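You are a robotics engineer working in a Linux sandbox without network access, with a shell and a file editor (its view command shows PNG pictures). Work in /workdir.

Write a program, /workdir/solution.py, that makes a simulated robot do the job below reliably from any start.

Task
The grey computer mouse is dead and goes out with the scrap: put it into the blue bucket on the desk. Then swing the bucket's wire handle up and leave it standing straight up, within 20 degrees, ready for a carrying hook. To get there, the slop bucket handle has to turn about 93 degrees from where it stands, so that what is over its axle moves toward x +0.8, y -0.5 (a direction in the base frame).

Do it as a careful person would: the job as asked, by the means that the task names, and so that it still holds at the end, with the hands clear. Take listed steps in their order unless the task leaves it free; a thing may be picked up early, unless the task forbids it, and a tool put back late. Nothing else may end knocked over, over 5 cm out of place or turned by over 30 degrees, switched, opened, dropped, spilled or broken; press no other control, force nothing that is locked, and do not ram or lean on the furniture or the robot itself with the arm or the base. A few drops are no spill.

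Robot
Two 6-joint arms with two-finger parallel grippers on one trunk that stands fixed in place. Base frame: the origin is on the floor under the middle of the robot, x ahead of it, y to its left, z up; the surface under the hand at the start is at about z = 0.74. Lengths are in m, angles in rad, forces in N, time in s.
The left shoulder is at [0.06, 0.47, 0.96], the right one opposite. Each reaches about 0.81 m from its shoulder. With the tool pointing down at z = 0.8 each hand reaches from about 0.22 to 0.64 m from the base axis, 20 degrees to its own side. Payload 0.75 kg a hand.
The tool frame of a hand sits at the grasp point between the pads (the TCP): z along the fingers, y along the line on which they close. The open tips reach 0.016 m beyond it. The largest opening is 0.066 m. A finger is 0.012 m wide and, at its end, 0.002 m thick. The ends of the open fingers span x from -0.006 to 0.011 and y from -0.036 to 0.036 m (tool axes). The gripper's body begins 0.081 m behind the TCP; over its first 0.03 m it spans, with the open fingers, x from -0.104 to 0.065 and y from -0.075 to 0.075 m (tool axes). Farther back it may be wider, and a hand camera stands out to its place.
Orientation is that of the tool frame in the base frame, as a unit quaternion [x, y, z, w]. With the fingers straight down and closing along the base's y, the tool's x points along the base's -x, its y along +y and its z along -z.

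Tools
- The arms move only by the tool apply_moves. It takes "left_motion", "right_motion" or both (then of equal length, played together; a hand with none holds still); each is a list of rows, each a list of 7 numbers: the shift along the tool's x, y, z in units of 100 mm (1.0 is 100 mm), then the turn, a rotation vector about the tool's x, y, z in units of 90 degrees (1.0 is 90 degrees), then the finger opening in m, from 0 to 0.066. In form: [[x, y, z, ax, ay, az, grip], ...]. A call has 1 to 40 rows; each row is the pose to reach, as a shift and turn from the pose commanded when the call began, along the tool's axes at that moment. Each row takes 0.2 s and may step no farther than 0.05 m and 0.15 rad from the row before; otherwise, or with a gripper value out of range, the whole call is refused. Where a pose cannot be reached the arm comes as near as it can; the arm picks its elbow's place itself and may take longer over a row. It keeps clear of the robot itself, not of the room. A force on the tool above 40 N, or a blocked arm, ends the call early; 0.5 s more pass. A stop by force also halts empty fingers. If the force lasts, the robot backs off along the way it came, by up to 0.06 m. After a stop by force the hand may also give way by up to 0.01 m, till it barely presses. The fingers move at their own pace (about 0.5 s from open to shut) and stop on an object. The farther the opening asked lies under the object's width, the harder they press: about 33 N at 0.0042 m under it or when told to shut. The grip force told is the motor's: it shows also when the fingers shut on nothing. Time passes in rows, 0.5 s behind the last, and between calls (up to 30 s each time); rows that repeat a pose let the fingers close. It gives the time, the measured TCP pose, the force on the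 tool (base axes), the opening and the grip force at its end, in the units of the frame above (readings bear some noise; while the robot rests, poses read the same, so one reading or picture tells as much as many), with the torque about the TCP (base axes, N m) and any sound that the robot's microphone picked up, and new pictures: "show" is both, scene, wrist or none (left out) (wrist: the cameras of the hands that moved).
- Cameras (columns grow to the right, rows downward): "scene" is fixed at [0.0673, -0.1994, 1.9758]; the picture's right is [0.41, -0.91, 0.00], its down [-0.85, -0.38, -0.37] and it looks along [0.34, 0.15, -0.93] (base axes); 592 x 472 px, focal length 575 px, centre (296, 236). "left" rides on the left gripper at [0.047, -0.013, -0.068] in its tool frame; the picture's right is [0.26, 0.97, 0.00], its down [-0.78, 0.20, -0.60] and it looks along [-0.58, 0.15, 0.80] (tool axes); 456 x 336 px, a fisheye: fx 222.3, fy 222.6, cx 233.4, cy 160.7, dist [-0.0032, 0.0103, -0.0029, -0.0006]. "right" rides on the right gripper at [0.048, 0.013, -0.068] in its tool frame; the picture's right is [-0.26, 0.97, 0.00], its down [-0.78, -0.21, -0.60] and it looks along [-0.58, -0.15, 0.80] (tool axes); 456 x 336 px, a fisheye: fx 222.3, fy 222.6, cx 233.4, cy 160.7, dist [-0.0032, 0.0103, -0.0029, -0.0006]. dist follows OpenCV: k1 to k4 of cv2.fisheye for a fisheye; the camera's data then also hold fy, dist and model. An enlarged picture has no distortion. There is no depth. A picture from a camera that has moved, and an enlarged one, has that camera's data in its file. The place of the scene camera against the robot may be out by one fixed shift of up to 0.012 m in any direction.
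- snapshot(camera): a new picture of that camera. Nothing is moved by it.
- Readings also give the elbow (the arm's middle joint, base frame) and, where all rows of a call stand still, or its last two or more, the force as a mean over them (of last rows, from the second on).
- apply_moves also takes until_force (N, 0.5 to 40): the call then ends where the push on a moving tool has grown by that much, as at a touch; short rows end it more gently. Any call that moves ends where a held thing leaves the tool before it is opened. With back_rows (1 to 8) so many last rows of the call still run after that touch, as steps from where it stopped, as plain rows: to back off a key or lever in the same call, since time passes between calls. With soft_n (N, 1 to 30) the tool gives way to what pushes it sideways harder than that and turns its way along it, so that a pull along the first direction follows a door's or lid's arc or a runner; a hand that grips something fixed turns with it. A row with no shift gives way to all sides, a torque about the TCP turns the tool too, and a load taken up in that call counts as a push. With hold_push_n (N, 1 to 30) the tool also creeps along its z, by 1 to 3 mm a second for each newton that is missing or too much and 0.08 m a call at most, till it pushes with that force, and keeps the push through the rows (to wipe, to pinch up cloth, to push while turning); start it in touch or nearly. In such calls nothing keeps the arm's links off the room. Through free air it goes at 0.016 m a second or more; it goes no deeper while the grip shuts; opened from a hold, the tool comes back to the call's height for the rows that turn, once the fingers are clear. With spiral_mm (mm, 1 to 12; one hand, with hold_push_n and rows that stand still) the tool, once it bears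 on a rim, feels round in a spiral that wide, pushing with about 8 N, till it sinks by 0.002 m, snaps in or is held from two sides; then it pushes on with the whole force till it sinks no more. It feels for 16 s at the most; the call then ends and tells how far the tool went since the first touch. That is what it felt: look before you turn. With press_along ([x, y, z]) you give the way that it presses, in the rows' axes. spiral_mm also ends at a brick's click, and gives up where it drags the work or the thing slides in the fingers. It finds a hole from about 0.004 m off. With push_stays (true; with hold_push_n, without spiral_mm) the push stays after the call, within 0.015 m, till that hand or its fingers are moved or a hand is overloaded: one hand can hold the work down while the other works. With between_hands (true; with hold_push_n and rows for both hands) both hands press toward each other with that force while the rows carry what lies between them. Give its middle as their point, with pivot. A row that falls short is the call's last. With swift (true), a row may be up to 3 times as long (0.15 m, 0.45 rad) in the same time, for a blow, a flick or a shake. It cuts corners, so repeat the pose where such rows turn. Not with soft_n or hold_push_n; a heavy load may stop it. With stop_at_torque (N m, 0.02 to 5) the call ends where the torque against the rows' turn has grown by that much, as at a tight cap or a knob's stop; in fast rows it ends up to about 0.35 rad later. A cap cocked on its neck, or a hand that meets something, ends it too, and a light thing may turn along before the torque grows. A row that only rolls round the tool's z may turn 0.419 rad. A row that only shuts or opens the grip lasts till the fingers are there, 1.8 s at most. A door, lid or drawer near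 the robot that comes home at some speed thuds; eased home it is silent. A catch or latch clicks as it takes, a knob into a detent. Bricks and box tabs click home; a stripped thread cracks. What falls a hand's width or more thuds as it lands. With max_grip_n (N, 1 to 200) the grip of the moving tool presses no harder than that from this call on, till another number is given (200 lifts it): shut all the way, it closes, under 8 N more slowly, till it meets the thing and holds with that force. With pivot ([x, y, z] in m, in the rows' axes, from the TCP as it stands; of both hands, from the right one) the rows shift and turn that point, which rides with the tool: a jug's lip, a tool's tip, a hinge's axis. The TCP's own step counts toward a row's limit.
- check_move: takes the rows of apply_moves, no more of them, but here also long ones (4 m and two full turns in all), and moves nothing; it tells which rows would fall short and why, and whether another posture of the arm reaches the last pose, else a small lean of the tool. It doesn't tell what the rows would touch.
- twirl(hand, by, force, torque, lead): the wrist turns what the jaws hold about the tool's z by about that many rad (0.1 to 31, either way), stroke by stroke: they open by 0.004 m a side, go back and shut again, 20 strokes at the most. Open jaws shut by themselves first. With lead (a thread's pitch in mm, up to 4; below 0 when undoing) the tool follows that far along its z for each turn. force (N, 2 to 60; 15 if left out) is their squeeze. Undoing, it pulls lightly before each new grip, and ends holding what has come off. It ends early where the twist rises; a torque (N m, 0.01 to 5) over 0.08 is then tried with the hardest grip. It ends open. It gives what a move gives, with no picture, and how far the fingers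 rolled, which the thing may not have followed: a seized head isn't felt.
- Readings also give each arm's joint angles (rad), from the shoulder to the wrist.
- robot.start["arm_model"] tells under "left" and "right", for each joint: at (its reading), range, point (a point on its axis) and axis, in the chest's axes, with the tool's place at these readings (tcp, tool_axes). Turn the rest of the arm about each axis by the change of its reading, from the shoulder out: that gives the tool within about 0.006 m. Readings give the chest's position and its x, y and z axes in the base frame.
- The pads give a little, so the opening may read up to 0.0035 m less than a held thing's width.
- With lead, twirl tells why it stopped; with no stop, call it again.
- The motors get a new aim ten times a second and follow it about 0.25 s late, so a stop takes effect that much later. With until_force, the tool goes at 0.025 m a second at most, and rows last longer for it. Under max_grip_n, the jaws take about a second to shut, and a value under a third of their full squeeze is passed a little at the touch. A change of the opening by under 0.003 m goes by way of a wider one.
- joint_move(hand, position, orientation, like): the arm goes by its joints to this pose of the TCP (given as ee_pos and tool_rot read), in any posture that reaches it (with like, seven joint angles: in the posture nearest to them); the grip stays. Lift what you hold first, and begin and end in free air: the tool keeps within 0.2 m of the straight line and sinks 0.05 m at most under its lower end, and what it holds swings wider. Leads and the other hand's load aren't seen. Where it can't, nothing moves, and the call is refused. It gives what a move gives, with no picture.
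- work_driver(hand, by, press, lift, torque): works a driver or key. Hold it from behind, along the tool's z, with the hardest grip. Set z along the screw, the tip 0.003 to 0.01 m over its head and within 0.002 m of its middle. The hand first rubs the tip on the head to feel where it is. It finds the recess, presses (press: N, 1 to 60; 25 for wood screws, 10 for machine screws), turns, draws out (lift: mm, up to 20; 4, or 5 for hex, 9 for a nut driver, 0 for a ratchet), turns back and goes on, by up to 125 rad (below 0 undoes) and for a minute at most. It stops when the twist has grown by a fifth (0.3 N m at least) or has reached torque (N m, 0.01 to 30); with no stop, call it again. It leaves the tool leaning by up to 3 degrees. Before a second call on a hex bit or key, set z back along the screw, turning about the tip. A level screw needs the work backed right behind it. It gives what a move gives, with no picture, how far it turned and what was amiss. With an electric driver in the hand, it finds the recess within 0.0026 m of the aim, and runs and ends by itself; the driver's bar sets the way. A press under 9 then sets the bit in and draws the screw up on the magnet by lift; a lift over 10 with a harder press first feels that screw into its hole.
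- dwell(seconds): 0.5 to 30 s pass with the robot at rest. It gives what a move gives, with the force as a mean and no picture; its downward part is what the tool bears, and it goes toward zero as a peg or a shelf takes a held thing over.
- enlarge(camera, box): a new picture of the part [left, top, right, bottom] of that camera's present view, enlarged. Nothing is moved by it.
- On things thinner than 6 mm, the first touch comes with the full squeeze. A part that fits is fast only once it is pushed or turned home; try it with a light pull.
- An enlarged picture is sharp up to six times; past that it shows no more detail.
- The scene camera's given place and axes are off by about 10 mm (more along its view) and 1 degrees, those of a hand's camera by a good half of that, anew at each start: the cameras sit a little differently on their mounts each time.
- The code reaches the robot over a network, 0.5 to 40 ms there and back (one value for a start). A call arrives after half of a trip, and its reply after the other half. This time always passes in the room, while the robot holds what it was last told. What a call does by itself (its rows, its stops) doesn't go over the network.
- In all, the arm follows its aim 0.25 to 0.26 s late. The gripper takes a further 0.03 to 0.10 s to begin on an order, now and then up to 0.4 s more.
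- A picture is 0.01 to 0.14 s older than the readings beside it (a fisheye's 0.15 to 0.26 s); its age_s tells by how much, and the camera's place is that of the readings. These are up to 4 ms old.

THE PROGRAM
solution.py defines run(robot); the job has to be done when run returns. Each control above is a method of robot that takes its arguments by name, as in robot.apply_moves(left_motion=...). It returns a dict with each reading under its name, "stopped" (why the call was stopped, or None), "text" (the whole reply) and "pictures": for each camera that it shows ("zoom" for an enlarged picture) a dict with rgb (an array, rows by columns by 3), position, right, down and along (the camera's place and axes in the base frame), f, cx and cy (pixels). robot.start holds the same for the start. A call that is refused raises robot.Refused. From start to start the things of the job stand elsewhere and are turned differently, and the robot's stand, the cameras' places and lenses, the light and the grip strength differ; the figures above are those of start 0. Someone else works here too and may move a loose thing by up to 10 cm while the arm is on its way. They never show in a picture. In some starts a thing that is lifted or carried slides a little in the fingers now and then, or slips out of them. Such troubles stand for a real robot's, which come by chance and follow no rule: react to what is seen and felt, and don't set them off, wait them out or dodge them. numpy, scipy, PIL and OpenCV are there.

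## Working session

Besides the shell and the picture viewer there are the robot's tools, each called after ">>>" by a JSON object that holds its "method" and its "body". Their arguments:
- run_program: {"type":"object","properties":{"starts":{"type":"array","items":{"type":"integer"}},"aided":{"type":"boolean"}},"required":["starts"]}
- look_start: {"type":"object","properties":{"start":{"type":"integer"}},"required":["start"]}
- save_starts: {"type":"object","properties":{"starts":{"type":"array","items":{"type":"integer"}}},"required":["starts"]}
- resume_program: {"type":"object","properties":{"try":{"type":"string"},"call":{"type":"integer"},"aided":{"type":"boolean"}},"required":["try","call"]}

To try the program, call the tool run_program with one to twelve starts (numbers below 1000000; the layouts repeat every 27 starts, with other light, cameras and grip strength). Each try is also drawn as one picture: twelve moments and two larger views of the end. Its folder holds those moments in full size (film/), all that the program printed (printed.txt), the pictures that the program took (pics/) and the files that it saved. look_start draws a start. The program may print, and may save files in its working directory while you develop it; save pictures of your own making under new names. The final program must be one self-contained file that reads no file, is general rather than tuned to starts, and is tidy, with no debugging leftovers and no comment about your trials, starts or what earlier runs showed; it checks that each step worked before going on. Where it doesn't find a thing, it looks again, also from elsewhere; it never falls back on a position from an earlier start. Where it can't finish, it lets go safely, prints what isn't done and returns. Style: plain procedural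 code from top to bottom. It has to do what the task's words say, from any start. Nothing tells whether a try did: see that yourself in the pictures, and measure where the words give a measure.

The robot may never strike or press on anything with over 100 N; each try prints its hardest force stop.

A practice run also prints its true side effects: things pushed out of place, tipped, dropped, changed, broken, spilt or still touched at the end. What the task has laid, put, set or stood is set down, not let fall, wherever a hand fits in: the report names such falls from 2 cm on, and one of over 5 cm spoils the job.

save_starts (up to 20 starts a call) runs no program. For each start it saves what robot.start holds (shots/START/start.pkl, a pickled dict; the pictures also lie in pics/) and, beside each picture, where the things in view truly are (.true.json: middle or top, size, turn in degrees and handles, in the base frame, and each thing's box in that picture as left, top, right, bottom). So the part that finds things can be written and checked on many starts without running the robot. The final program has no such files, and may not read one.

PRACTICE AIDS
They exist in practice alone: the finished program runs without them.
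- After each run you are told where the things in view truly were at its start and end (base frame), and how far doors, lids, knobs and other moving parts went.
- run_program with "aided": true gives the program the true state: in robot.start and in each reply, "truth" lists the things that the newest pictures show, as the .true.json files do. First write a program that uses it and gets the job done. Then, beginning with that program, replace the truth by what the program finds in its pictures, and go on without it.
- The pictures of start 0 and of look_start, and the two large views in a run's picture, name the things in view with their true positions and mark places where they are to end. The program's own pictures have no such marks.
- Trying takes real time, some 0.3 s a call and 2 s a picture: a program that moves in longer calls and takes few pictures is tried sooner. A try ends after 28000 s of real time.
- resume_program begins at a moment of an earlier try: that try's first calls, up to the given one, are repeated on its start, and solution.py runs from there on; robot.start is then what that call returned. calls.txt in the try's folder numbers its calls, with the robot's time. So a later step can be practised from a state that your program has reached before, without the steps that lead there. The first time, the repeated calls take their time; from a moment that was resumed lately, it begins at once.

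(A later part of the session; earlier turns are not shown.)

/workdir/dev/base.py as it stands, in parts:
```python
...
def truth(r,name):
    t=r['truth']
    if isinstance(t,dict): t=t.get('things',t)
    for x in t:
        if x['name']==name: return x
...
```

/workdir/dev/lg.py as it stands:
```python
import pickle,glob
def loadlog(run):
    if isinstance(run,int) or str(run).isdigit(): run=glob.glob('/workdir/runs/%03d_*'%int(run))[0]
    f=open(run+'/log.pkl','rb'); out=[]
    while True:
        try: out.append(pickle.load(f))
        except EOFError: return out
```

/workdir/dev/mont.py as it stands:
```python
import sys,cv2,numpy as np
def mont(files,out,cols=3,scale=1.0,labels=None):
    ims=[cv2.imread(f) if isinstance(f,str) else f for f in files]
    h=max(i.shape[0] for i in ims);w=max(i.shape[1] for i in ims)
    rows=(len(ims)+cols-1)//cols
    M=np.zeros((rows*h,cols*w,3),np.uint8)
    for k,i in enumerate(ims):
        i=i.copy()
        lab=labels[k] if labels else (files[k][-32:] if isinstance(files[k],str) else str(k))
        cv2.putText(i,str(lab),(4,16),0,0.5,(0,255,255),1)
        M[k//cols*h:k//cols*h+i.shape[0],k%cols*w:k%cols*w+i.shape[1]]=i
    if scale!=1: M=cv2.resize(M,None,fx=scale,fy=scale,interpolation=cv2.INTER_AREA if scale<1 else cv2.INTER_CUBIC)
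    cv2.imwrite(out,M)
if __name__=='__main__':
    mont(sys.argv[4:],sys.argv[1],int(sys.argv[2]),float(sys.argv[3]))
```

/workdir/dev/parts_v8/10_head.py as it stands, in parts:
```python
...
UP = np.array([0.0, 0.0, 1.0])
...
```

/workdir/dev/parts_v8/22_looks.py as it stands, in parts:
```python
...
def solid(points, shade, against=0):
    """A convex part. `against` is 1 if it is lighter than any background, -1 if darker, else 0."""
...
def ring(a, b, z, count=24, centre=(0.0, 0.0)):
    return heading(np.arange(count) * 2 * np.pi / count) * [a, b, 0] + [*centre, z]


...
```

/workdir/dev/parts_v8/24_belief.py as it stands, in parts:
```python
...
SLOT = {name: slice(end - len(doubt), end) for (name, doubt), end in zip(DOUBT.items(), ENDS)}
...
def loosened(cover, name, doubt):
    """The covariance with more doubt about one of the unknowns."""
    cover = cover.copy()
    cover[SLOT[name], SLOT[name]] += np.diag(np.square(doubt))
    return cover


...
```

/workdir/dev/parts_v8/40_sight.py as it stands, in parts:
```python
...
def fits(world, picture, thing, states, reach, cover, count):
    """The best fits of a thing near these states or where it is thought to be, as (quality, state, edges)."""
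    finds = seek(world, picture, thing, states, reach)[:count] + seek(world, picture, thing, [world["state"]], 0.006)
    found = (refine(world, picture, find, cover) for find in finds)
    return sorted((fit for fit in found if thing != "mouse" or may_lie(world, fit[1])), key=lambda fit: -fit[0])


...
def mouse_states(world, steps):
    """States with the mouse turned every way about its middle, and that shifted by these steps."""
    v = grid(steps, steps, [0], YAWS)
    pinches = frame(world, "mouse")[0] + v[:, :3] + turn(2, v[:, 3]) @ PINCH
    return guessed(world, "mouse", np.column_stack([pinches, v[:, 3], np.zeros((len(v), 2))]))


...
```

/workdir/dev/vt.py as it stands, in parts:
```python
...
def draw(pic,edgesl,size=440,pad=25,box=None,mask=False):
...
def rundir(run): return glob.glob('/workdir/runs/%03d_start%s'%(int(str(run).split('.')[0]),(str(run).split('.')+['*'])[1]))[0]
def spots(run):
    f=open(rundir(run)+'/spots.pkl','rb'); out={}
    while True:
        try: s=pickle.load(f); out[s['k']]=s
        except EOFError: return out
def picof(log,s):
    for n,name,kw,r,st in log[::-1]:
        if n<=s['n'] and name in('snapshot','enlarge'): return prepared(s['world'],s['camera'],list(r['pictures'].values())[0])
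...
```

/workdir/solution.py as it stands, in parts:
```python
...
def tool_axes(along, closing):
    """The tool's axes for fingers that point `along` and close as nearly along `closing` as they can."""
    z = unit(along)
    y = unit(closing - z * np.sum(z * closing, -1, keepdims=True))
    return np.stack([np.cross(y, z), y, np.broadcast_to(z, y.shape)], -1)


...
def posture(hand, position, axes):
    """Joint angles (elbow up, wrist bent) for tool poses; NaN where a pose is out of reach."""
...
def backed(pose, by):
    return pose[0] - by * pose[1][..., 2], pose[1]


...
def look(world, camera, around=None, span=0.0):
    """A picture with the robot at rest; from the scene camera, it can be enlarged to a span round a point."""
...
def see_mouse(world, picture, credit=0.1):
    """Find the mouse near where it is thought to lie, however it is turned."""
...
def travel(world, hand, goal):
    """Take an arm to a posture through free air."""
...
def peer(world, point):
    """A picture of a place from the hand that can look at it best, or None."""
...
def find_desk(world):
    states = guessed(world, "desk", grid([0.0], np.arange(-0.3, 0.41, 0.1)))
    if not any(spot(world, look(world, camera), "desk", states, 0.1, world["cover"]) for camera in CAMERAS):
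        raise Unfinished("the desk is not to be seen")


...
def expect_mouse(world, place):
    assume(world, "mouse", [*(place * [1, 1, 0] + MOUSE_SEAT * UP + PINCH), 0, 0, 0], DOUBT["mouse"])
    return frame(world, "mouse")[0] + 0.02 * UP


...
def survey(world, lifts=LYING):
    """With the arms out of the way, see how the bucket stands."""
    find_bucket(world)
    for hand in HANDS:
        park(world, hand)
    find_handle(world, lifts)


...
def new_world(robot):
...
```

View /workdir/dev/v252.png

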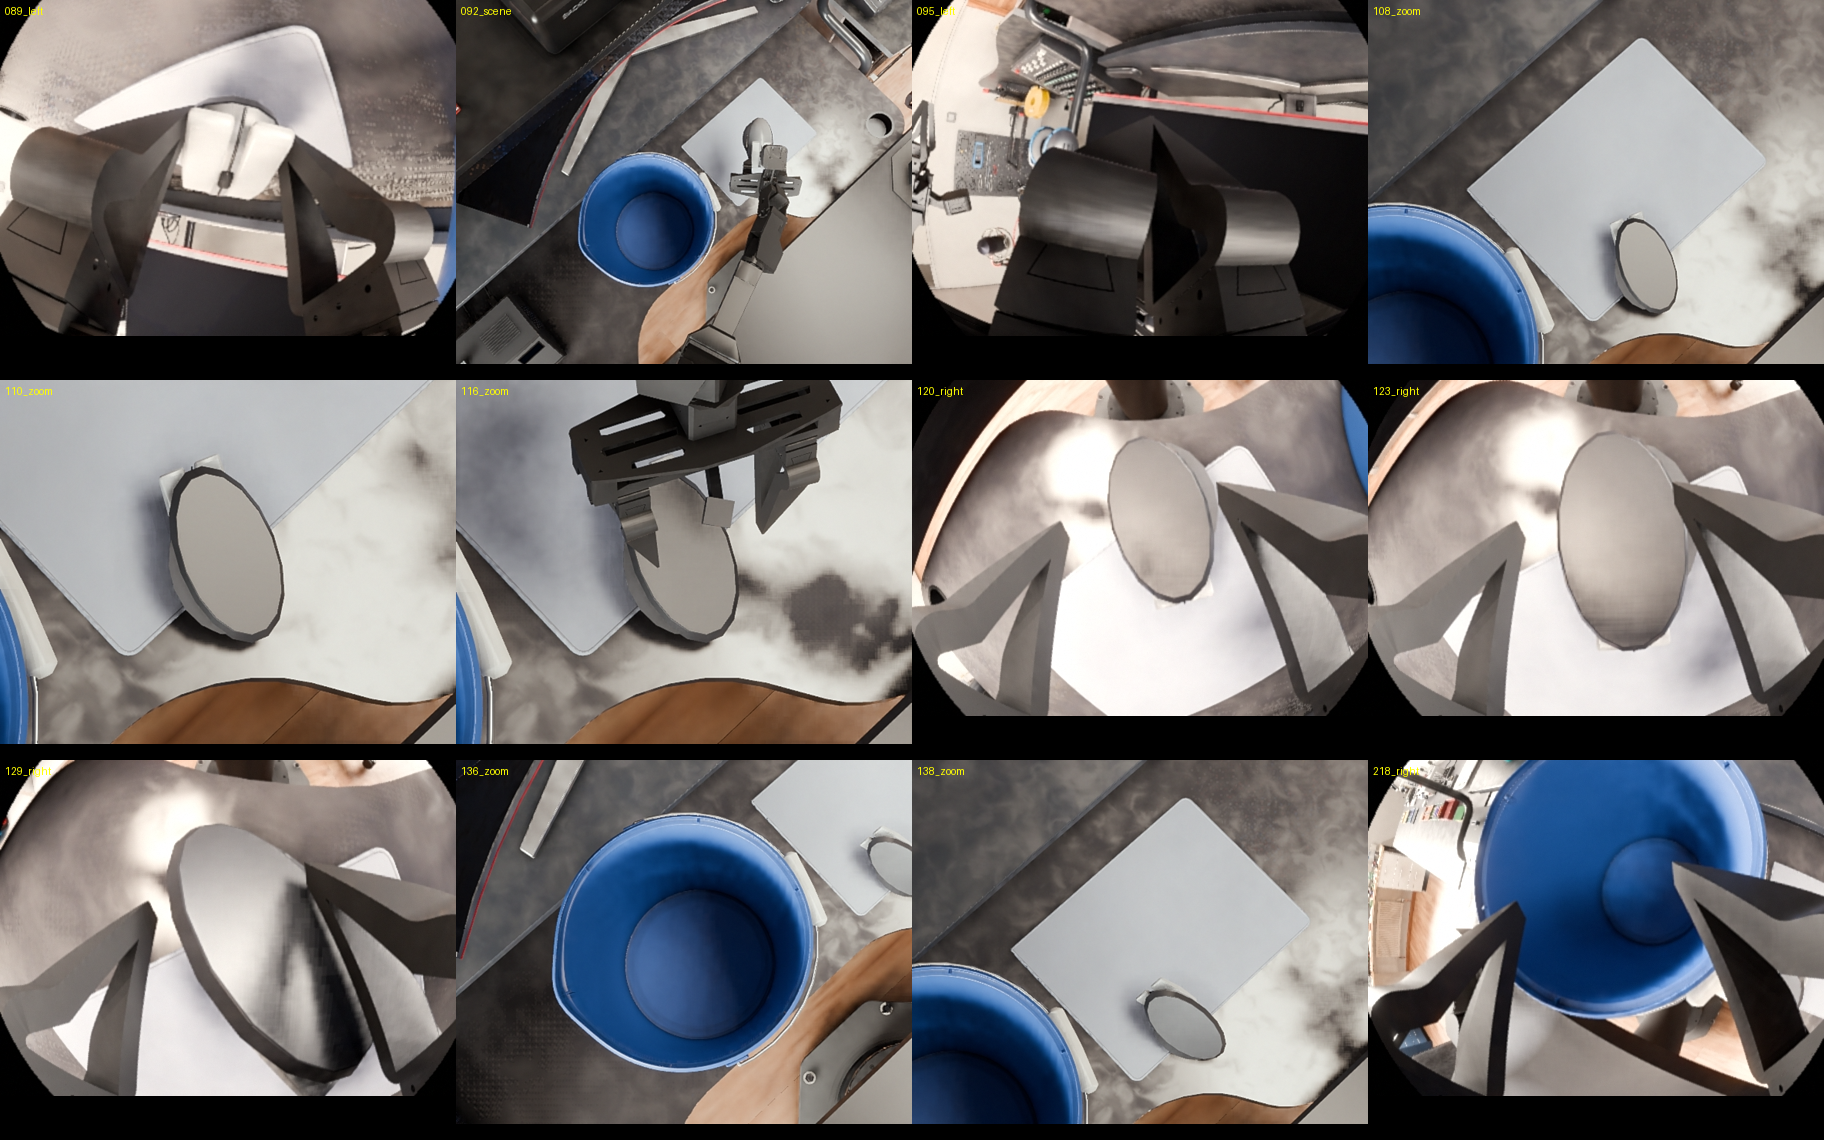

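```bash
cd /workdir && cat dev/vt.py dev/t7.py dev/mkset.py dev/spy.py dev/ed.py dev/sm.sh; cat runs/038_start252/pics/110_zoom.json; ls runs/038_start252 runs/038_start252/pics | head -20
```

```text
import sys,time,pickle; sys.path.insert(0,'/workdir/dev')
from ortho import load
from mont import mont
from lg import loadlog
from scipy.optimize import least_squares
for f in ('10_head','20_room','22_looks','24_belief','26_clear','28_plan'): exec(open(f'/workdir/dev/parts/{f}.py').read())
np.set_printoptions(precision=4,suppress=True,linewidth=220)
def wrap(a): return (a+np.pi)%(2*np.pi)-np.pi
def upd(w,r):
    if 'left_ee_pos' not in r: return
    for h in HANDS: w.setdefault(h,{}).update(read=np.delete(np.array(r[h+'_joint angles']),2)*JOINT_SIGN[h],width=r[h+'_grip_width'])
def mk(d,th=None):
    w=dict(state=np.zeros(ENDS[-1]),cover=np.diag(np.concatenate(list(DOUBT.values()))**2),holder=None); upd(w,d)
    w['scene camera']=camera_pose(d['pictures']['scene'])
    for h in HANDS: w[h+' camera']=chain(inverse(tool_pose(h,w[h]['read'])),camera_pose(d['pictures'][h]))
    if th: settruth(w,th)
    return w
def truthvals(th):
    b=th['slop bucket']; m=th['grey mouse']; a=np.radians(m['yaw']+90)
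    return {'desk':np.array(th['grey headphones']['centre'][:2])-[0.52,-0.685],'bucket':np.r_[b['centre'][:2],np.radians(b['yaw']-90)],'handle':[np.radians(90-th['slop bucket handle']['now'])],
     'mouse':np.r_[np.r_[m['centre'][:2],m['foot_top_z'][0]]+turn(2,a)@(PINCH+[0,0.0045,0]),a,0,0]}
def settruth(w,th):
    for k,v in truthvals(th).items(): w['state'][SLOT[k]]=v
def draw(pic,edgesl,size=440,pad=25,box=None,mask=False):
    at=np.vstack([e['at'] for e in edgesl]); c=(at.max(0)+at.min(0))/2; h=(at.max(0)-at.min(0)).max()/2+pad
    if box: c,h=np.array(box[:2]),box[2]
    s=size/2/h; src=np.ascontiguousarray(pic['rgb'][...,::-1]); src=(255*(src/255)**0.7).astype(np.uint8)
    if mask: src[~pic['clear'],2]=120
    im=cv2.warpAffine(src,np.array([[s,0,size/2-s*c[0]],[0,s,size/2-s*c[1]]]),(size,size),flags=cv2.INTER_CUBIC)
    for e in edgesl:
        ok=e['weight']*np.exp(-0.25*(e['off']/e['blur'])**2) if 'off' in e else np.ones(len(e['at']))
        for p,o in zip((e['at']-c)*s+size/2,ok): cv2.circle(im,(int(round(p[0])),int(round(p[1]))),1,(0,255,0) if o>0.4 else (0,0,255),-1)
    return im
import glob
for f in ('30_motion','40_sight','50_job'): exec(open(f'/workdir/dev/parts/{f}.py').read())
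def rundir(run): return glob.glob('/workdir/runs/%03d_start%s'%(int(str(run).split('.')[0]),(str(run).split('.')+['*'])[1]))[0]
def spots(run):
    f=open(rundir(run)+'/spots.pkl','rb'); out={}
    while True:
        try: s=pickle.load(f); out[s['k']]=s
        except EOFError: return out
def picof(log,s):
    for n,name,kw,r,st in log[::-1]:
        if n<=s['n'] and name in('snapshot','enlarge'): return prepared(s['world'],s['camera'],list(r['pictures'].values())[0])
def show(run,ks,out='dev/m1.png',cols=4,full=False,mask=False):
    S=spots(run); L=loadlog(rundir(run)); ims=[];lab=[]
    for k in ks:
        s=S[k]; pic=picof(L,s); h,w=pic['rgb'].shape[:2]; e=[f[2] for f in s['found'][:1] if len(f[2]['at'])]
        ims.append(draw(pic,e or [dict(at=np.zeros((1,2)))],box=(w/2,h/2,w/2) if full or not e else None,mask=mask)); lab.append('s%d %s %s'%(k,s['thing'],['%.2f'%f[0] for f in s['found'][:1]]))
    mont(ims,out,cols,1,lab)
def show2(items,out='dev/m1.png',cols=4,full=False,mask=False,dots=True):
    ims=[];lab=[]
    for run,ks in items:
        S=spots(run); L=loadlog(rundir(run))
        for k in ks:
            s=S[k]; pic=picof(L,s); h,w=pic['rgb'].shape[:2]; e=[f[2] for f in s['found'][:1] if len(f[2]['at'])]
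            ims.append(draw(pic,e or [dict(at=np.zeros((1,2)))],box=(w/2,h/2,w/2) if full or not e else None,mask=mask)); lab.append('%s s%d %s %s'%(run,k,s['thing'],['%.2f'%f[0] for f in s['found'][:1]]))
    mont(ims,out,cols,1,lab)
# mouse score regression: python dev/t7.py ["patch code"]
exec(open('dev/vt.py').read())
def patch(part,a,b):
    global SRC
    SRC[part]=SRC.get(part) or open(glob.glob('dev/parts/%s*'%part)[0]).read(); assert a in SRC[part],a; SRC[part]=SRC[part].replace(a,b); exec(SRC[part],globals())
SRC={}; import warnings; warnings.simplefilter('ignore')
if len(sys.argv)>1: exec(sys.argv[1])
D=pickle.load(open('dev/mouseset.pkl','rb')); T=[];F=[]
for s in D:
    w=s['world']; t=s['truth']; bt=bf=None
    for q,state,e in fits(w,s['pic'],'mouse',s['states'],s['reach'],s['cover'],4):
        o,a=frame(w,'mouse',state); c=o+a@[0,-.0045,.019]; dy=wrap(np.arctan2(a[1,0],a[0,0])-np.radians(t['yaw']+90))*(t['tilt']<12); d=np.linalg.norm(c-t['centre'])
        rec=(q,s['run'],s['k'],s['pic']['camera'][0]+('H' if w['holder'] else ''),len(e['at'])/max(1,e['whole']),d,dy)
        if d<.035 and abs(dy)<.15: bt=bt or rec
        elif d>.045 or abs(dy)>.3: bf=bf or rec
    if bt: T.append(bt)
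    if bf and (not bt or bf[0]>bt[0]): F.append(bf)
T.sort(); F.sort(reverse=True); fmt=lambda r:'%.2f %s s%d %s v%.2f d%.2f y%.1f'%r
print('true n',len(T),np.percentile([t[0] for t in T],[0,2,5,10,25,50]).round(2),'yaw err',np.sqrt(np.mean([t[6]**2 for t in T])).round(4),'| false n',len(F),np.percentile([t[0] for t in F],[100,95,90,75,50]).round(2))
print('  T',' | '.join(map(fmt,T[:4]))); print('  F',' | '.join(map(fmt,F[:4])))
exec(open('dev/vt.py').read())
out=[]
for d in sorted(glob.glob('runs/01[689]_*')+glob.glob('runs/02[1-9]_*')+glob.glob('runs/0[3-9]*')):
    if not glob.glob(d+'/spots.pkl'): continue
    run='%d.%s'%(int(d[5:8]),d.split('start')[1]); L=loadlog(d); S=spots(run); seen=[]
    for k,s in S.items():
        if s['thing']!='mouse' or 'grey mouse' not in s['truth']: continue
        w=s['world']
        if s['states'] is None:
            if s['camera']=='scene': continue
            s['states']=varied(w,'mouse',(0,-.1,.1),(0,-.1,.1),[0],YAWS,[0],[0])
        key=np.r_[frame(w,s['camera']+' camera')[0],frame(w,'mouse')[0],s['truth']['grey mouse']['centre']]
        if any(np.abs(key-o).max()<.008 for o in seen): continue
        seen.append(key); pic=picof(L,s)
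        # keep only the states that led to the best seeks, to save time
        f=seek(w,pic,'mouse',s['states'],s['reach'])[:10]
        out.append(dict(run=run,k=k,world=w,pic=pic,states=np.array([x[1] for x in f]) if f else s['states'][:1],reach=s['reach'],cover=s['cover'],truth=s['truth']['grey mouse']))
pickle.dump(out,open('dev/mouseset.pkl','wb')); print(len(out))


import pickle as _pk, sys as _sys, time as _time, copy as _copy
def wrap(a): return (a+np.pi)%(2*np.pi)-np.pi
class Spy:
    def __init__(s,robot):
        s.r=robot; s.start=robot.start; s.Refused=robot.Refused; s.n=0; s.f=open('log.pkl','wb'); s.t=open('trace.txt','w'); s.s=open('spots.pkl','wb')
        _pk.dump((0,'start',{},robot.start,''),s.f); s.truth={t['name']:t for t in robot.start.get('truth',[])}; s.k=0
    def say(s,*a):
        with np.printoptions(precision=3,suppress=True,linewidth=200): print(*a,file=s.t,flush=True)
    def __getattr__(s,name):
        fn=getattr(s.r,name)
        def call(**kw):
            st=[];f=_sys._getframe(1)
            while f and f.f_code.co_name!='run':
                if f.f_code.co_name not in ('send','drive','w_','scrap_mouse','raise_handle'): st.append(f.f_code.co_name)
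                f=f.f_back
            st='>'.join(st[::-1]); s.n+=1
            try: r=fn(**kw)
            except s.Refused as e:
                s.say(s.n,st,'!! REFUSED',e); raise
            for t in r.get('truth',[]) or []: s.truth[t['name']]=t
            _pk.dump((s.n,name,kw,r,st),s.f); s.f.flush()
            h=kw.get('hand') or ('left' if 'left_motion' in kw else 'right' if 'right_motion' in kw else None)
            extra=[l for l in r['text'].split('\n') if not l.startswith(('time_s','left_','right_','chest','left joints allow','right joints allow','stops so far'))]
            if h: s.say('#%d'%s.n,r['time_s'],st,name if name!='apply_moves' else '',h[0],len(kw.get(h+'_motion',[])),np.array(r[h+'_ee_pos']),'F',np.array(r[h+'_contact_force']).round().astype(int),'w',r[h+'_grip_width'],('!! '+' | '.join(extra)) if extra else '')
            elif name=='dwell' and any('sound' in l.lower() or 'heard' in l.lower() for l in extra): s.say('#%d'%s.n,st,'!!',extra)
            return r
        return call
def _tv(th):
    o={}
    if 'slop bucket' in th: b=th['slop bucket']; o['bucket']=np.r_[b['centre'][:2],np.radians(b['yaw']-90)]
    if 'grey headphones' in th: o['desk']=np.array(th['grey headphones']['centre'][:2])-[0.52,-0.685]
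    if 'slop bucket handle' in th: o['handle']=np.radians([90-th['slop bucket handle']['now']])
    if 'grey mouse' in th: m=th['grey mouse']; o['mouse']=np.r_[m['centre'],np.radians(m['yaw']+90),np.radians(m['tilt'])]
    return o
def _est(world,thing):
    if thing=='mouse':
        o,a=frame(world,'mouse'); return np.r_[o+a@[0,-0.0045,0.019],np.arctan2(a[1,0],a[0,0]),np.arccos(min(1,a[2,2]))]
    return world['state'][SLOT[thing+' camera' if thing in HANDS else thing]]
def _wrap(name,after):
    fn=globals()[name]
    def w_(*a,**k):
        t=_time.process_time(); r=fn(*a,**k); after(r,_time.process_time()-t,*a,**k); return r
    globals()[name]=w_
def _fits(r,t,world,picture,thing,states,reach,cover,count):
    SPY.k+=1; SPY.q=[round(float(f[0]),2) for f in r[:4]]+(['n%d/%d'%(len(r[0][2]['at']),r[0][2]['whole'])] if r else [])
    _pk.dump(dict(k=SPY.k,n=SPY.n,world=_copy.deepcopy({k:v for k,v in world.items() if k!='robot'}),camera=picture['camera'],thing=thing,states=states if len(states)<100 else None,reach=reach,cover=cover,count=count,found=r[:4],truth=dict(SPY.truth)),SPY.s); SPY.s.flush()
def _spot(r,t,world,picture,thing,*a,**k):
    e=_est(world,thing); tv=_tv(SPY.truth).get(thing)
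    SPY.say('   s%d'%SPY.k,picture['camera'],thing,'ok' if r else '?? MISS',SPY.q,e,*(['err',wrap(e-tv)] if tv is not None else []),'%.1fs'%t)
_wrap('fits',_fits); _wrap('spot',_spot)
_wrap('plan_pick',lambda r,t,w:SPY.say('   plan_pick',r[0],'tilt %d side %.1f room %.3f'%(np.degrees(r[1]),r[2],pinch_room(w,*r[:3])),r[3] and r[3][0][:2],'from',_est(w,'mouse')[[0,1,3]]))
_wrap('plan_shove',lambda r,t,w:SPY.say('   plan_shove',r))
_wrap('plan_lift',lambda r,t,w,*a:SPY.say('   plan_lift %.3f'%r[0],r[1],np.degrees(r[2]).round().astype(int),'%.1fs'%t))
_wrap('plan_entry',lambda r,t,w,*a:SPY.say('   plan_entry','%.3f'%r[0],'pitch %.0f'%np.degrees(np.arcsin(chain(tool_pose(a[0],r[1][-1]),load_of(w,a[0]))[1][2,0])),'%.1fs'%t))
_wrap('route',lambda r,t,w,h,g,m:(r is None or t>1) and SPY.say('   route',h,m,'?? NONE' if r is None else len(r),'%.1fs'%t))
_wrap('travel',lambda r,t,w,h,g:r or SPY.say('   ?? travel failed',h,g))
_wrap('glide',lambda r,t,w,h,*a,**k:r or SPY.say('   ?? glide failed',h))
_wrap('plan_lookout',lambda r,t,w,p:SPY.say('   plan_lookout %.3f'%r[0],r[1],p))
def _drive(r,t,w,h,path,*a):
    e=joints(w,h)-path[-1]; SPY.say('      dq',(e*1000).round().astype(int),'lead',(w[h]['lead']*1000).round().astype(int),'mm',((frame(w,h)[0]-tool_pose(h,path[-1])[0])*1000).round().astype(int),'lev %.2f'%lever(h,path[-1]))
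_wrap('drive',_drive)
_run=run
def run(robot):
    global SPY,dbg
    for c in ('scene','left','right'):
        if c not in robot.start['pictures']: robot.start['pictures'][c]=robot.snapshot(camera=c)['pictures'][c]
    SPY=Spy(robot); dbg=SPY.say
    _run(SPY)
def sub(f,a,b):
    import glob
    f=glob.glob('/workdir/dev/parts/%s*'%f)[0]
    s=open(f).read(); assert s.count(a)==1,(f,s.count(a),a); open(f,'w').write(s.replace(a,b))
#!/bin/bash
# summary of runs: bash dev/sm.sh 016
cd /workdir/runs; for d in $1*; do echo "== $d $(tail -1 $d/calls.txt | cut -d' ' -f1-3) | $(tail -2 $d/printed.txt | tr '\n' ' ' | cut -c1-200)"; grep -E '!!|\?\?|plan_pick|plan_lift|plan_look|plan_shove' $d/trace.txt | sed -E 's/; the commanded pose.*//; s/\(the readings.*//; s/ +/ /g' | cut -c1-${W:-170}; done
{"position": [0.2811, 0.1391, 1.9736], "right": [-0.6783, -0.7348, 0.0], "down": [-0.7213, 0.6658, -0.1908], "along": [0.1402, -0.1294, -0.9816], "f": 2515.2, "cx": -121.1, "cy": 231.9, "age_s": 0.111}runs/038_start252:
calls.txt
film
film.png
pics
printed.txt
solution.py

runs/038_start252/pics:
000_left.json
000_left.png
000_right.json
000_right.png
000_scene.json
000_scene.png
002_scene.json
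002_scene.png
004_scene.json
004_scene.png
009_zoom.json
```

```bash
cd /workdir && cat > dev/x_back.py <<'E'


def run(robot):
    world = new_world(robot)
    find_desk(world)
    survey(world)
    print(SPY.truth['grey mouse'])
    c = np.array(SPY.truth['grey mouse']['centre'])
    middle = expect_mouse(world, c)
    see_mouse(world, look(world, "scene", c, 0.12)); expect_mouse(world, c)
    see_mouse(world, look(world, "scene", c, 0.08)); expect_mouse(world, c)
    see_mouse(world, look(world, "right")); expect_mouse(world, c)
    robot.enlarge(camera="right", box=[320, 10, 440, 110])
    see_mouse(world, peer(world, c)); expect_mouse(world, c)
    pose = backed((c, tool_axes(np.array([0.1, 0.85, -0.6]), np.array([-1.0, 0, 0]))), 0.12)
    if travel(world, "right", posture("right", *pose)):
        see_mouse(world, look(world, "right"))
    print(SPY.truth['grey mouse'])
E
cat dev/parts/*.py dev/x_back.py dev/spy.py > solution.py
```

```text
(no output)
```

>>> {"method": "resume_program", "body": {"try": "038_start252", "call": 91, "aided": true}}

```text
start 252: the program ran to its end; ended at 166 s after 34 calls; force stops 0; side effects: none; picture: runs/040_start252/film.png
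truly, at the start (base frame, m): grey mouse middle [0.51, -0.33, 0.762], turned -118.0 degrees; slop bucket middle [0.433, 0.125, 0.872], turned -18.0 degrees; slop bucket handle middle [0.392, -0.001, 0.978], turned to 93.0 degrees (shut 93.0, open -93.0); grey headphones middle [0.52, -0.585, 1.121], turned -90.0 degrees; computer music button middle [0.376, 0.569, 0.788], slid to -0.0 (shut 0.0, open 0.003); blue memory card middle [0.21, 0.51, 0.759], turned -90.0 degrees; memory card rack middle [0.25, 0.51, 0.747], turned -90.0 degrees; computer middle [0.45, 0.61, 0.785], turned -90.0 degrees
truly, at the end (base frame, m): grey mouse middle [0.342, -0.165, 0.762], turned 70.0 degrees; slop bucket middle [0.433, 0.125, 0.872], turned -18.0 degrees; slop bucket handle middle [0.392, -0.001, 0.978], turned to 93.0 degrees (shut 93.0, open -93.0); mouse mat middle [0.443, -0.228, 0.741], turned 180.0 degrees; mirror desk clock middle [0.682, -0.516, 0.76], turned -90.0 degrees; remote control pod middle [0.665, -0.553, 0.848], turned -110.0 degrees
truly, parts that move: slop bucket handle turns from 93 (shut) to -93 (open) degrees: 93 at the start, 93 to 93 on the way, 93 at the end; computer music button slides from 0 (shut) to 3 (open) mm: -0 at the start, -0 to -0 on the way, -0 at the end; channel one send knob turns from 0 (shut) to 240 (open) degrees: -0 at the start, -0 to -0 on the way, -0 at the end; channel one bass knob turns from 0 (shut) to 240 (open) degrees: 120 at the start, 120 to 120 on the way, 120 at the end; computer backup button slides from 0 (shut) to 3 (open) mm: -0 at the start, -0 to -0 on the way, -0 at the end
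{'name': 'grey mouse', 'centre': [0.342, -0.165, 0.762], 'size': [0.073, 0.12, 0.038], 'yaw': 70.0, 'tilt': 168, 'foot_top_z': [0.73, 0.793]}
{'name': 'grey mouse', 'centre': [0.342, -0.165, 0.762], 'size': [0.073, 0.12, 0.038], 'yaw': 70.0, 'tilt': 168, 'foot_top_z': [0.73, 0.793]}
```

```bash
cd /workdir && cp dev/solution_v8.py solution.py; ls runs/040_start252/pics | grep png | tr '\n' ' '; grep -v dq runs/040_start252/trace.txt | cut -c1-200; python - <<'E'
from PIL import Image, ImageDraw
import glob
n=sorted(glob.glob('runs/040_start252/pics/*.png'))
n=[k for k in n if 'scene' not in k][-6:]
w,h=592,472
o=Image.new('RGB',(3*w,2*h))
for i,k in enumerate(n):
    m=Image.open(k).convert('RGB'); m=m.resize((w,int(w*m.size[1]/m.size[0])))
    ImageDraw.Draw(m).text((5,5),k[-14:],fill=(255,255,0))
    o.paste(m,((i%3)*w,(i//3)*h))
o.save('dev/v252b.png')
E
```

```text
111_scene.png 112_left.png 113_right.png 115_scene.png 117_scene.png 119_zoom.png 121_zoom.png 123_zoom.png 125_right.png 126_zoom.png 130_scene.png 133_scene.png 136_scene.png 139_scene.png 142_left.png 146_right.png    s1 scene desk ok [0.75, 0.74, 0.74, 0.39, 'n251/339'] [-0.012  0.097] err [-0.012 -0.003] 0.2s
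   s2 scene bucket ok [0.73, 0.73, 0.72, 0.0, 'n117/117'] [ 0.421  0.118 -0.   ] err [-0.012 -0.007  1.885] 0.2s
   s3 scene bucket ok [0.77, 0.77, 0.77, 0.77, 'n117/117'] [ 0.421  0.117 -0.001] err [-0.012 -0.008  1.884] 0.3s
   s4 scene handle ok [0.69, 0.69, 'n87/125'] [-0.066] err [-0.013] 0.1s
   s5 scene mouse ok [0.4, 0.25, 0.24, 0.22, 'n225/225'] [ 0.324 -0.177  0.761  2.721  0.001] err [-0.018 -0.012 -0.001 -0.072 -2.931] 0.4s
   s6 scene mouse ok [0.4, 0.29, 0.21, 0.19, 'n225/225'] [ 0.324 -0.177  0.76   2.718  0.   ] err [-0.018 -0.012 -0.002 -0.075 -2.932] 0.4s
   s7 right right ok [0.68, 0.67, 0.67, 0.67, 'n178/272'] [ 0.003 -0.001  0.007 -0.001  0.004  0.004] 1.4s
   s8 right mouse ok [0.32, 0.3, 0.3, 0.29, 'n220/220'] [ 0.343 -0.166  0.76   0.     0.001] err [ 0.001 -0.001 -0.002 -2.792 -2.931] 0.4s
   plan_lookout 0.082 left [ 0.342 -0.165  0.762]
#14 142.7 peer>travel>follow  l 20 [0.488 0.244 1.137] F [-12   9  -8] w 0.066 
   s9 scene bucket ok [0.83, 0.83, 0.83, 0.83, 'n85/119'] [ 0.423  0.117 -1.882] err [-0.01  -0.008  0.002] 0.2s
#17 146.1 peer>travel>follow  l 8 [0.467 0.116 1.115] F [-12  15  -9] w 0.066 
   s10 scene bucket ok [0.84, 0.84, 0.84, 0.84, 'n86/119'] [ 0.425  0.116 -1.883] err [-0.008 -0.009  0.002] 0.2s
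#20 149.5 peer>travel>follow  l 8 [ 0.404 -0.017  1.088] F [-9 20 -6] w 0.066 
   s11 scene bucket ok [0.84, 0.84, 0.84, 0.84, 'n85/119'] [ 0.425  0.116 -1.883] err [-0.008 -0.009  0.002] 0.2s
#23 152.9 peer>travel>follow  l 8 [ 0.334 -0.093  0.993] F [-5 16 -1] w 0.066 
   s12 scene bucket ok [0.84, 0.84, 0.84, 0.84, 'n119/119'] [ 0.426  0.116 -1.883] err [-0.007 -0.009  0.002] 0.2s
#26 156.1 peer>travel>follow  l 7 [ 0.288 -0.095  0.879] F [-3 24  0] w 0.066 
   s13 left left ok [0.77, 0.76, 0.76, 0.76, 'n178/272'] [-0.001  0.004 -0.006 -0.005 -0.002 -0.003] 1.5s
   s14 left mouse ok [0.4, 0.4, 0.36, 0.29, 'n225/229'] [ 0.343 -0.177  0.76  -0.287  0.002] err [ 0.001 -0.012 -0.002 -3.08  -2.93 ] 0.4s
#29 165.2 travel>follow  r 28 [ 0.33  -0.263  0.831] F [ 1 -2  5] w 0.0662 
   s15 right mouse ?? MISS [0.29, 0.28, 0.28, 0.25, 'n177/177'] [ 0.342 -0.17   0.76   0.     0.   ] err [ 0.    -0.005 -0.002 -2.793 -2.932] 0.4s
   s16 right mouse ?? MISS [0.32, 0.32, 0.3, 0.29, 'n211/211'] [ 0.342 -0.17   0.76   0.     0.   ] err [ 0.    -0.005 -0.002 -2.793 -2.932] 4.3s
```

View /workdir/dev/v252b.png

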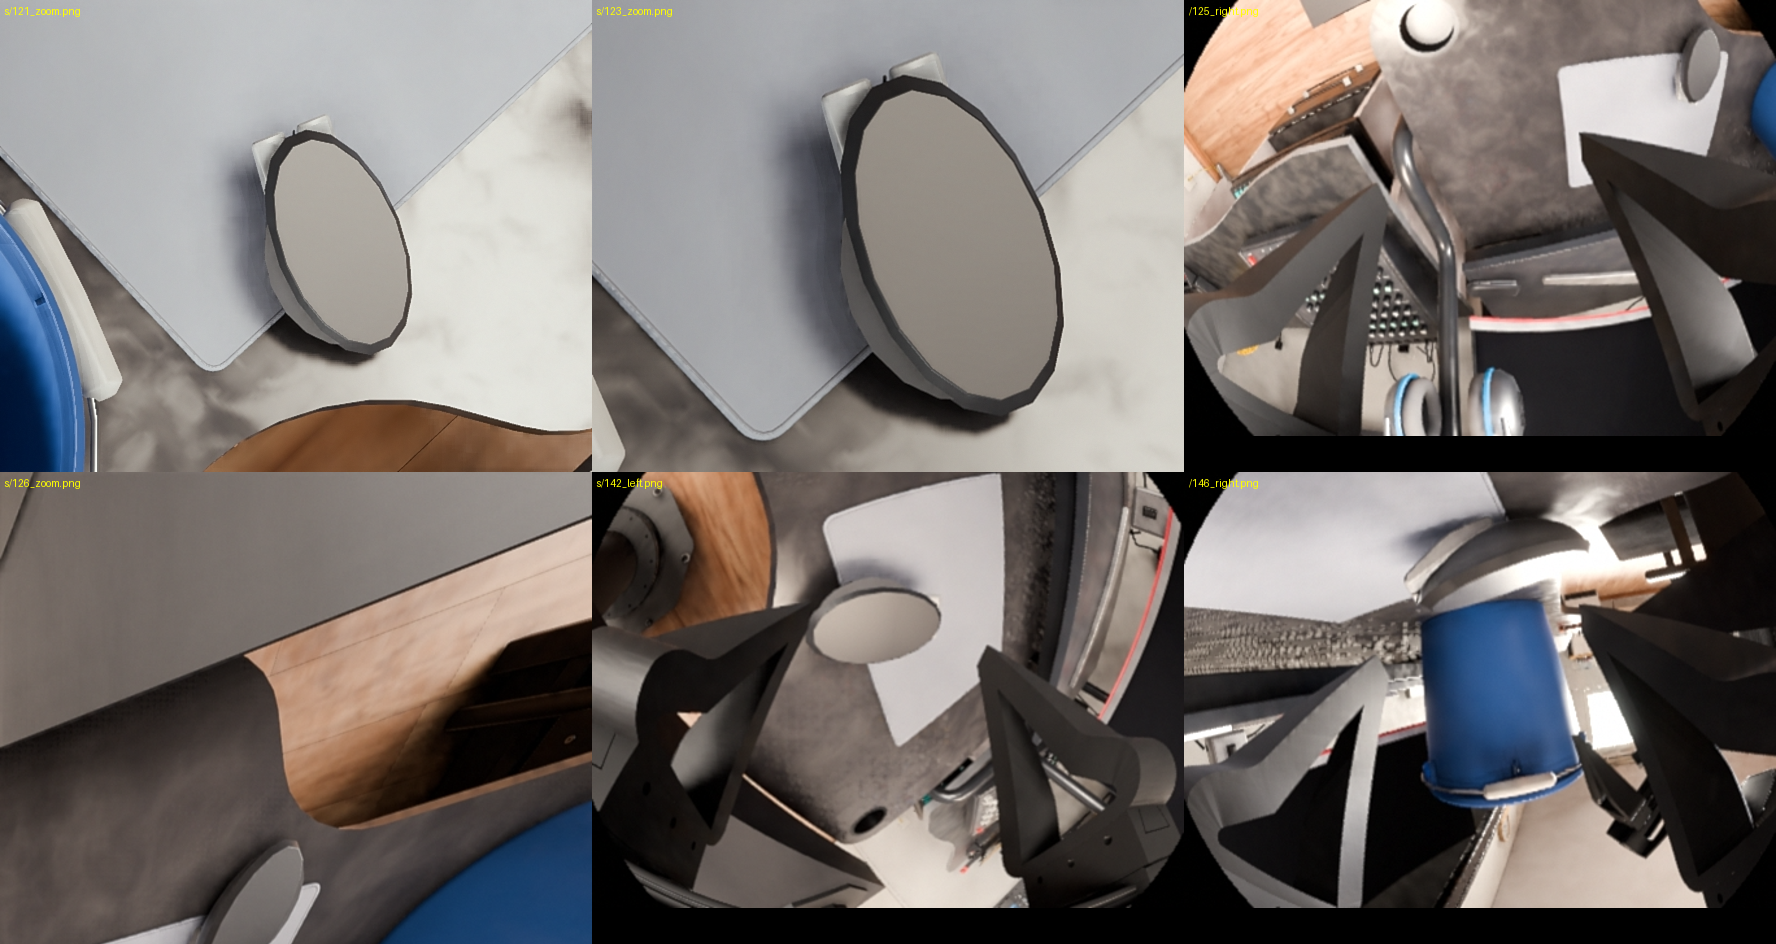

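```bash
cd /workdir && cat > dev/t22.py <<'E'
exec(open('dev/vt.py').read())
import warnings; warnings.simplefilter('ignore')
UPR=MOUSE_PARTS
def back(a=0.0535,b=0.0285):
    sole=solid(np.vstack([ring(a,b,z,20,(-0.003,0.0)) for z in (0.0,0.0005)]),2)
    return [solid(np.unique(p['ends'].reshape(-1,3),axis=0)*[1,-1,-1]+0.0365*UP,p['shade'],p['against']) for p in UPR+[sole]]
BACK=back()
if __name__=='__main__':
    S=spots('40'); L=loadlog(rundir('40')); ims=[]; lab=[]
    for k in (5,6,8,14,15):
        s=S[k]; w=s['world']; pic=picof(L,s)
        MOUSE_PARTS=BACK
        cov=loosened(s['cover'],'mouse',[0,0,.003,0,.25,.06])
        f=fits(w,pic,'mouse',mouse_states(w,[0.0]),0.05,cov,4)
        print(k,[(round(x[0],2),np.degrees(x[1][SLOT['mouse']][3:]).round()) for x in f],f[0][1][SLOT['mouse']][:3])
        ims.append(draw(pic,[f[0][2]],size=560)); lab.append('%d %.2f'%(k,f[0][0]))
    mont(ims,'dev/m1.png',3,1,lab)
E
python dev/t22.py
```

```text
5 [(np.float64(0.67), array([-24.,  -6.,  -1.])), (np.float64(0.66), array([-24.,  -6.,  -1.])), (np.float64(0.59), array([157.,   5.,   3.])), (np.float64(0.48), array([-20.,  -3.,  -2.])), (np.float64(0.18), array([-1., -2.,  0.]))] [ 0.3653 -0.1932  0.7652]
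6 [(np.float64(0.67), array([-24.,  -6.,  -2.])), (np.float64(0.66), array([-24.,  -6.,  -1.])), (np.float64(0.59), array([156.,   5.,   2.])), (np.float64(0.37), array([-18.,  -1.,  -2.])), (np.float64(0.19), array([-1., -5., -1.]))] [ 0.3652 -0.1936  0.7649]
8 [(np.float64(0.42), array([-7., -2., -1.])), (np.float64(0.42), array([-7., -2., -1.])), (np.float64(0.42), array([-5., -2., -1.])), (np.float64(0.38), array([-185.,    1.,    1.])), (np.float64(0.24), array([ 3.,  1., -1.]))] [ 0.3732 -0.1901  0.7634]
14 [(np.float64(0.57), array([-22.,   2.,  -2.])), (np.float64(0.51), array([-26.,   3.,  -1.])), (np.float64(0.49), array([159.,   0.,   3.])), (np.float64(0.48), array([-20.,  -1.,  -3.])), (np.float64(0.23), array([-10.,   3.,  -1.]))] [ 0.3738 -0.1684  0.7632]
15 [(np.float64(0.47), array([-161.,    4.,    3.])), (np.float64(0.46), array([-161.,    4.,    3.])), (np.float64(0.45), array([-146.,    6.,    0.])), (np.float64(0.37), array([-161.,    4.,    2.])), (np.float64(0.24), array([6., 2., 0.]))] [ 0.2884 -0.1734  0.7629]
```

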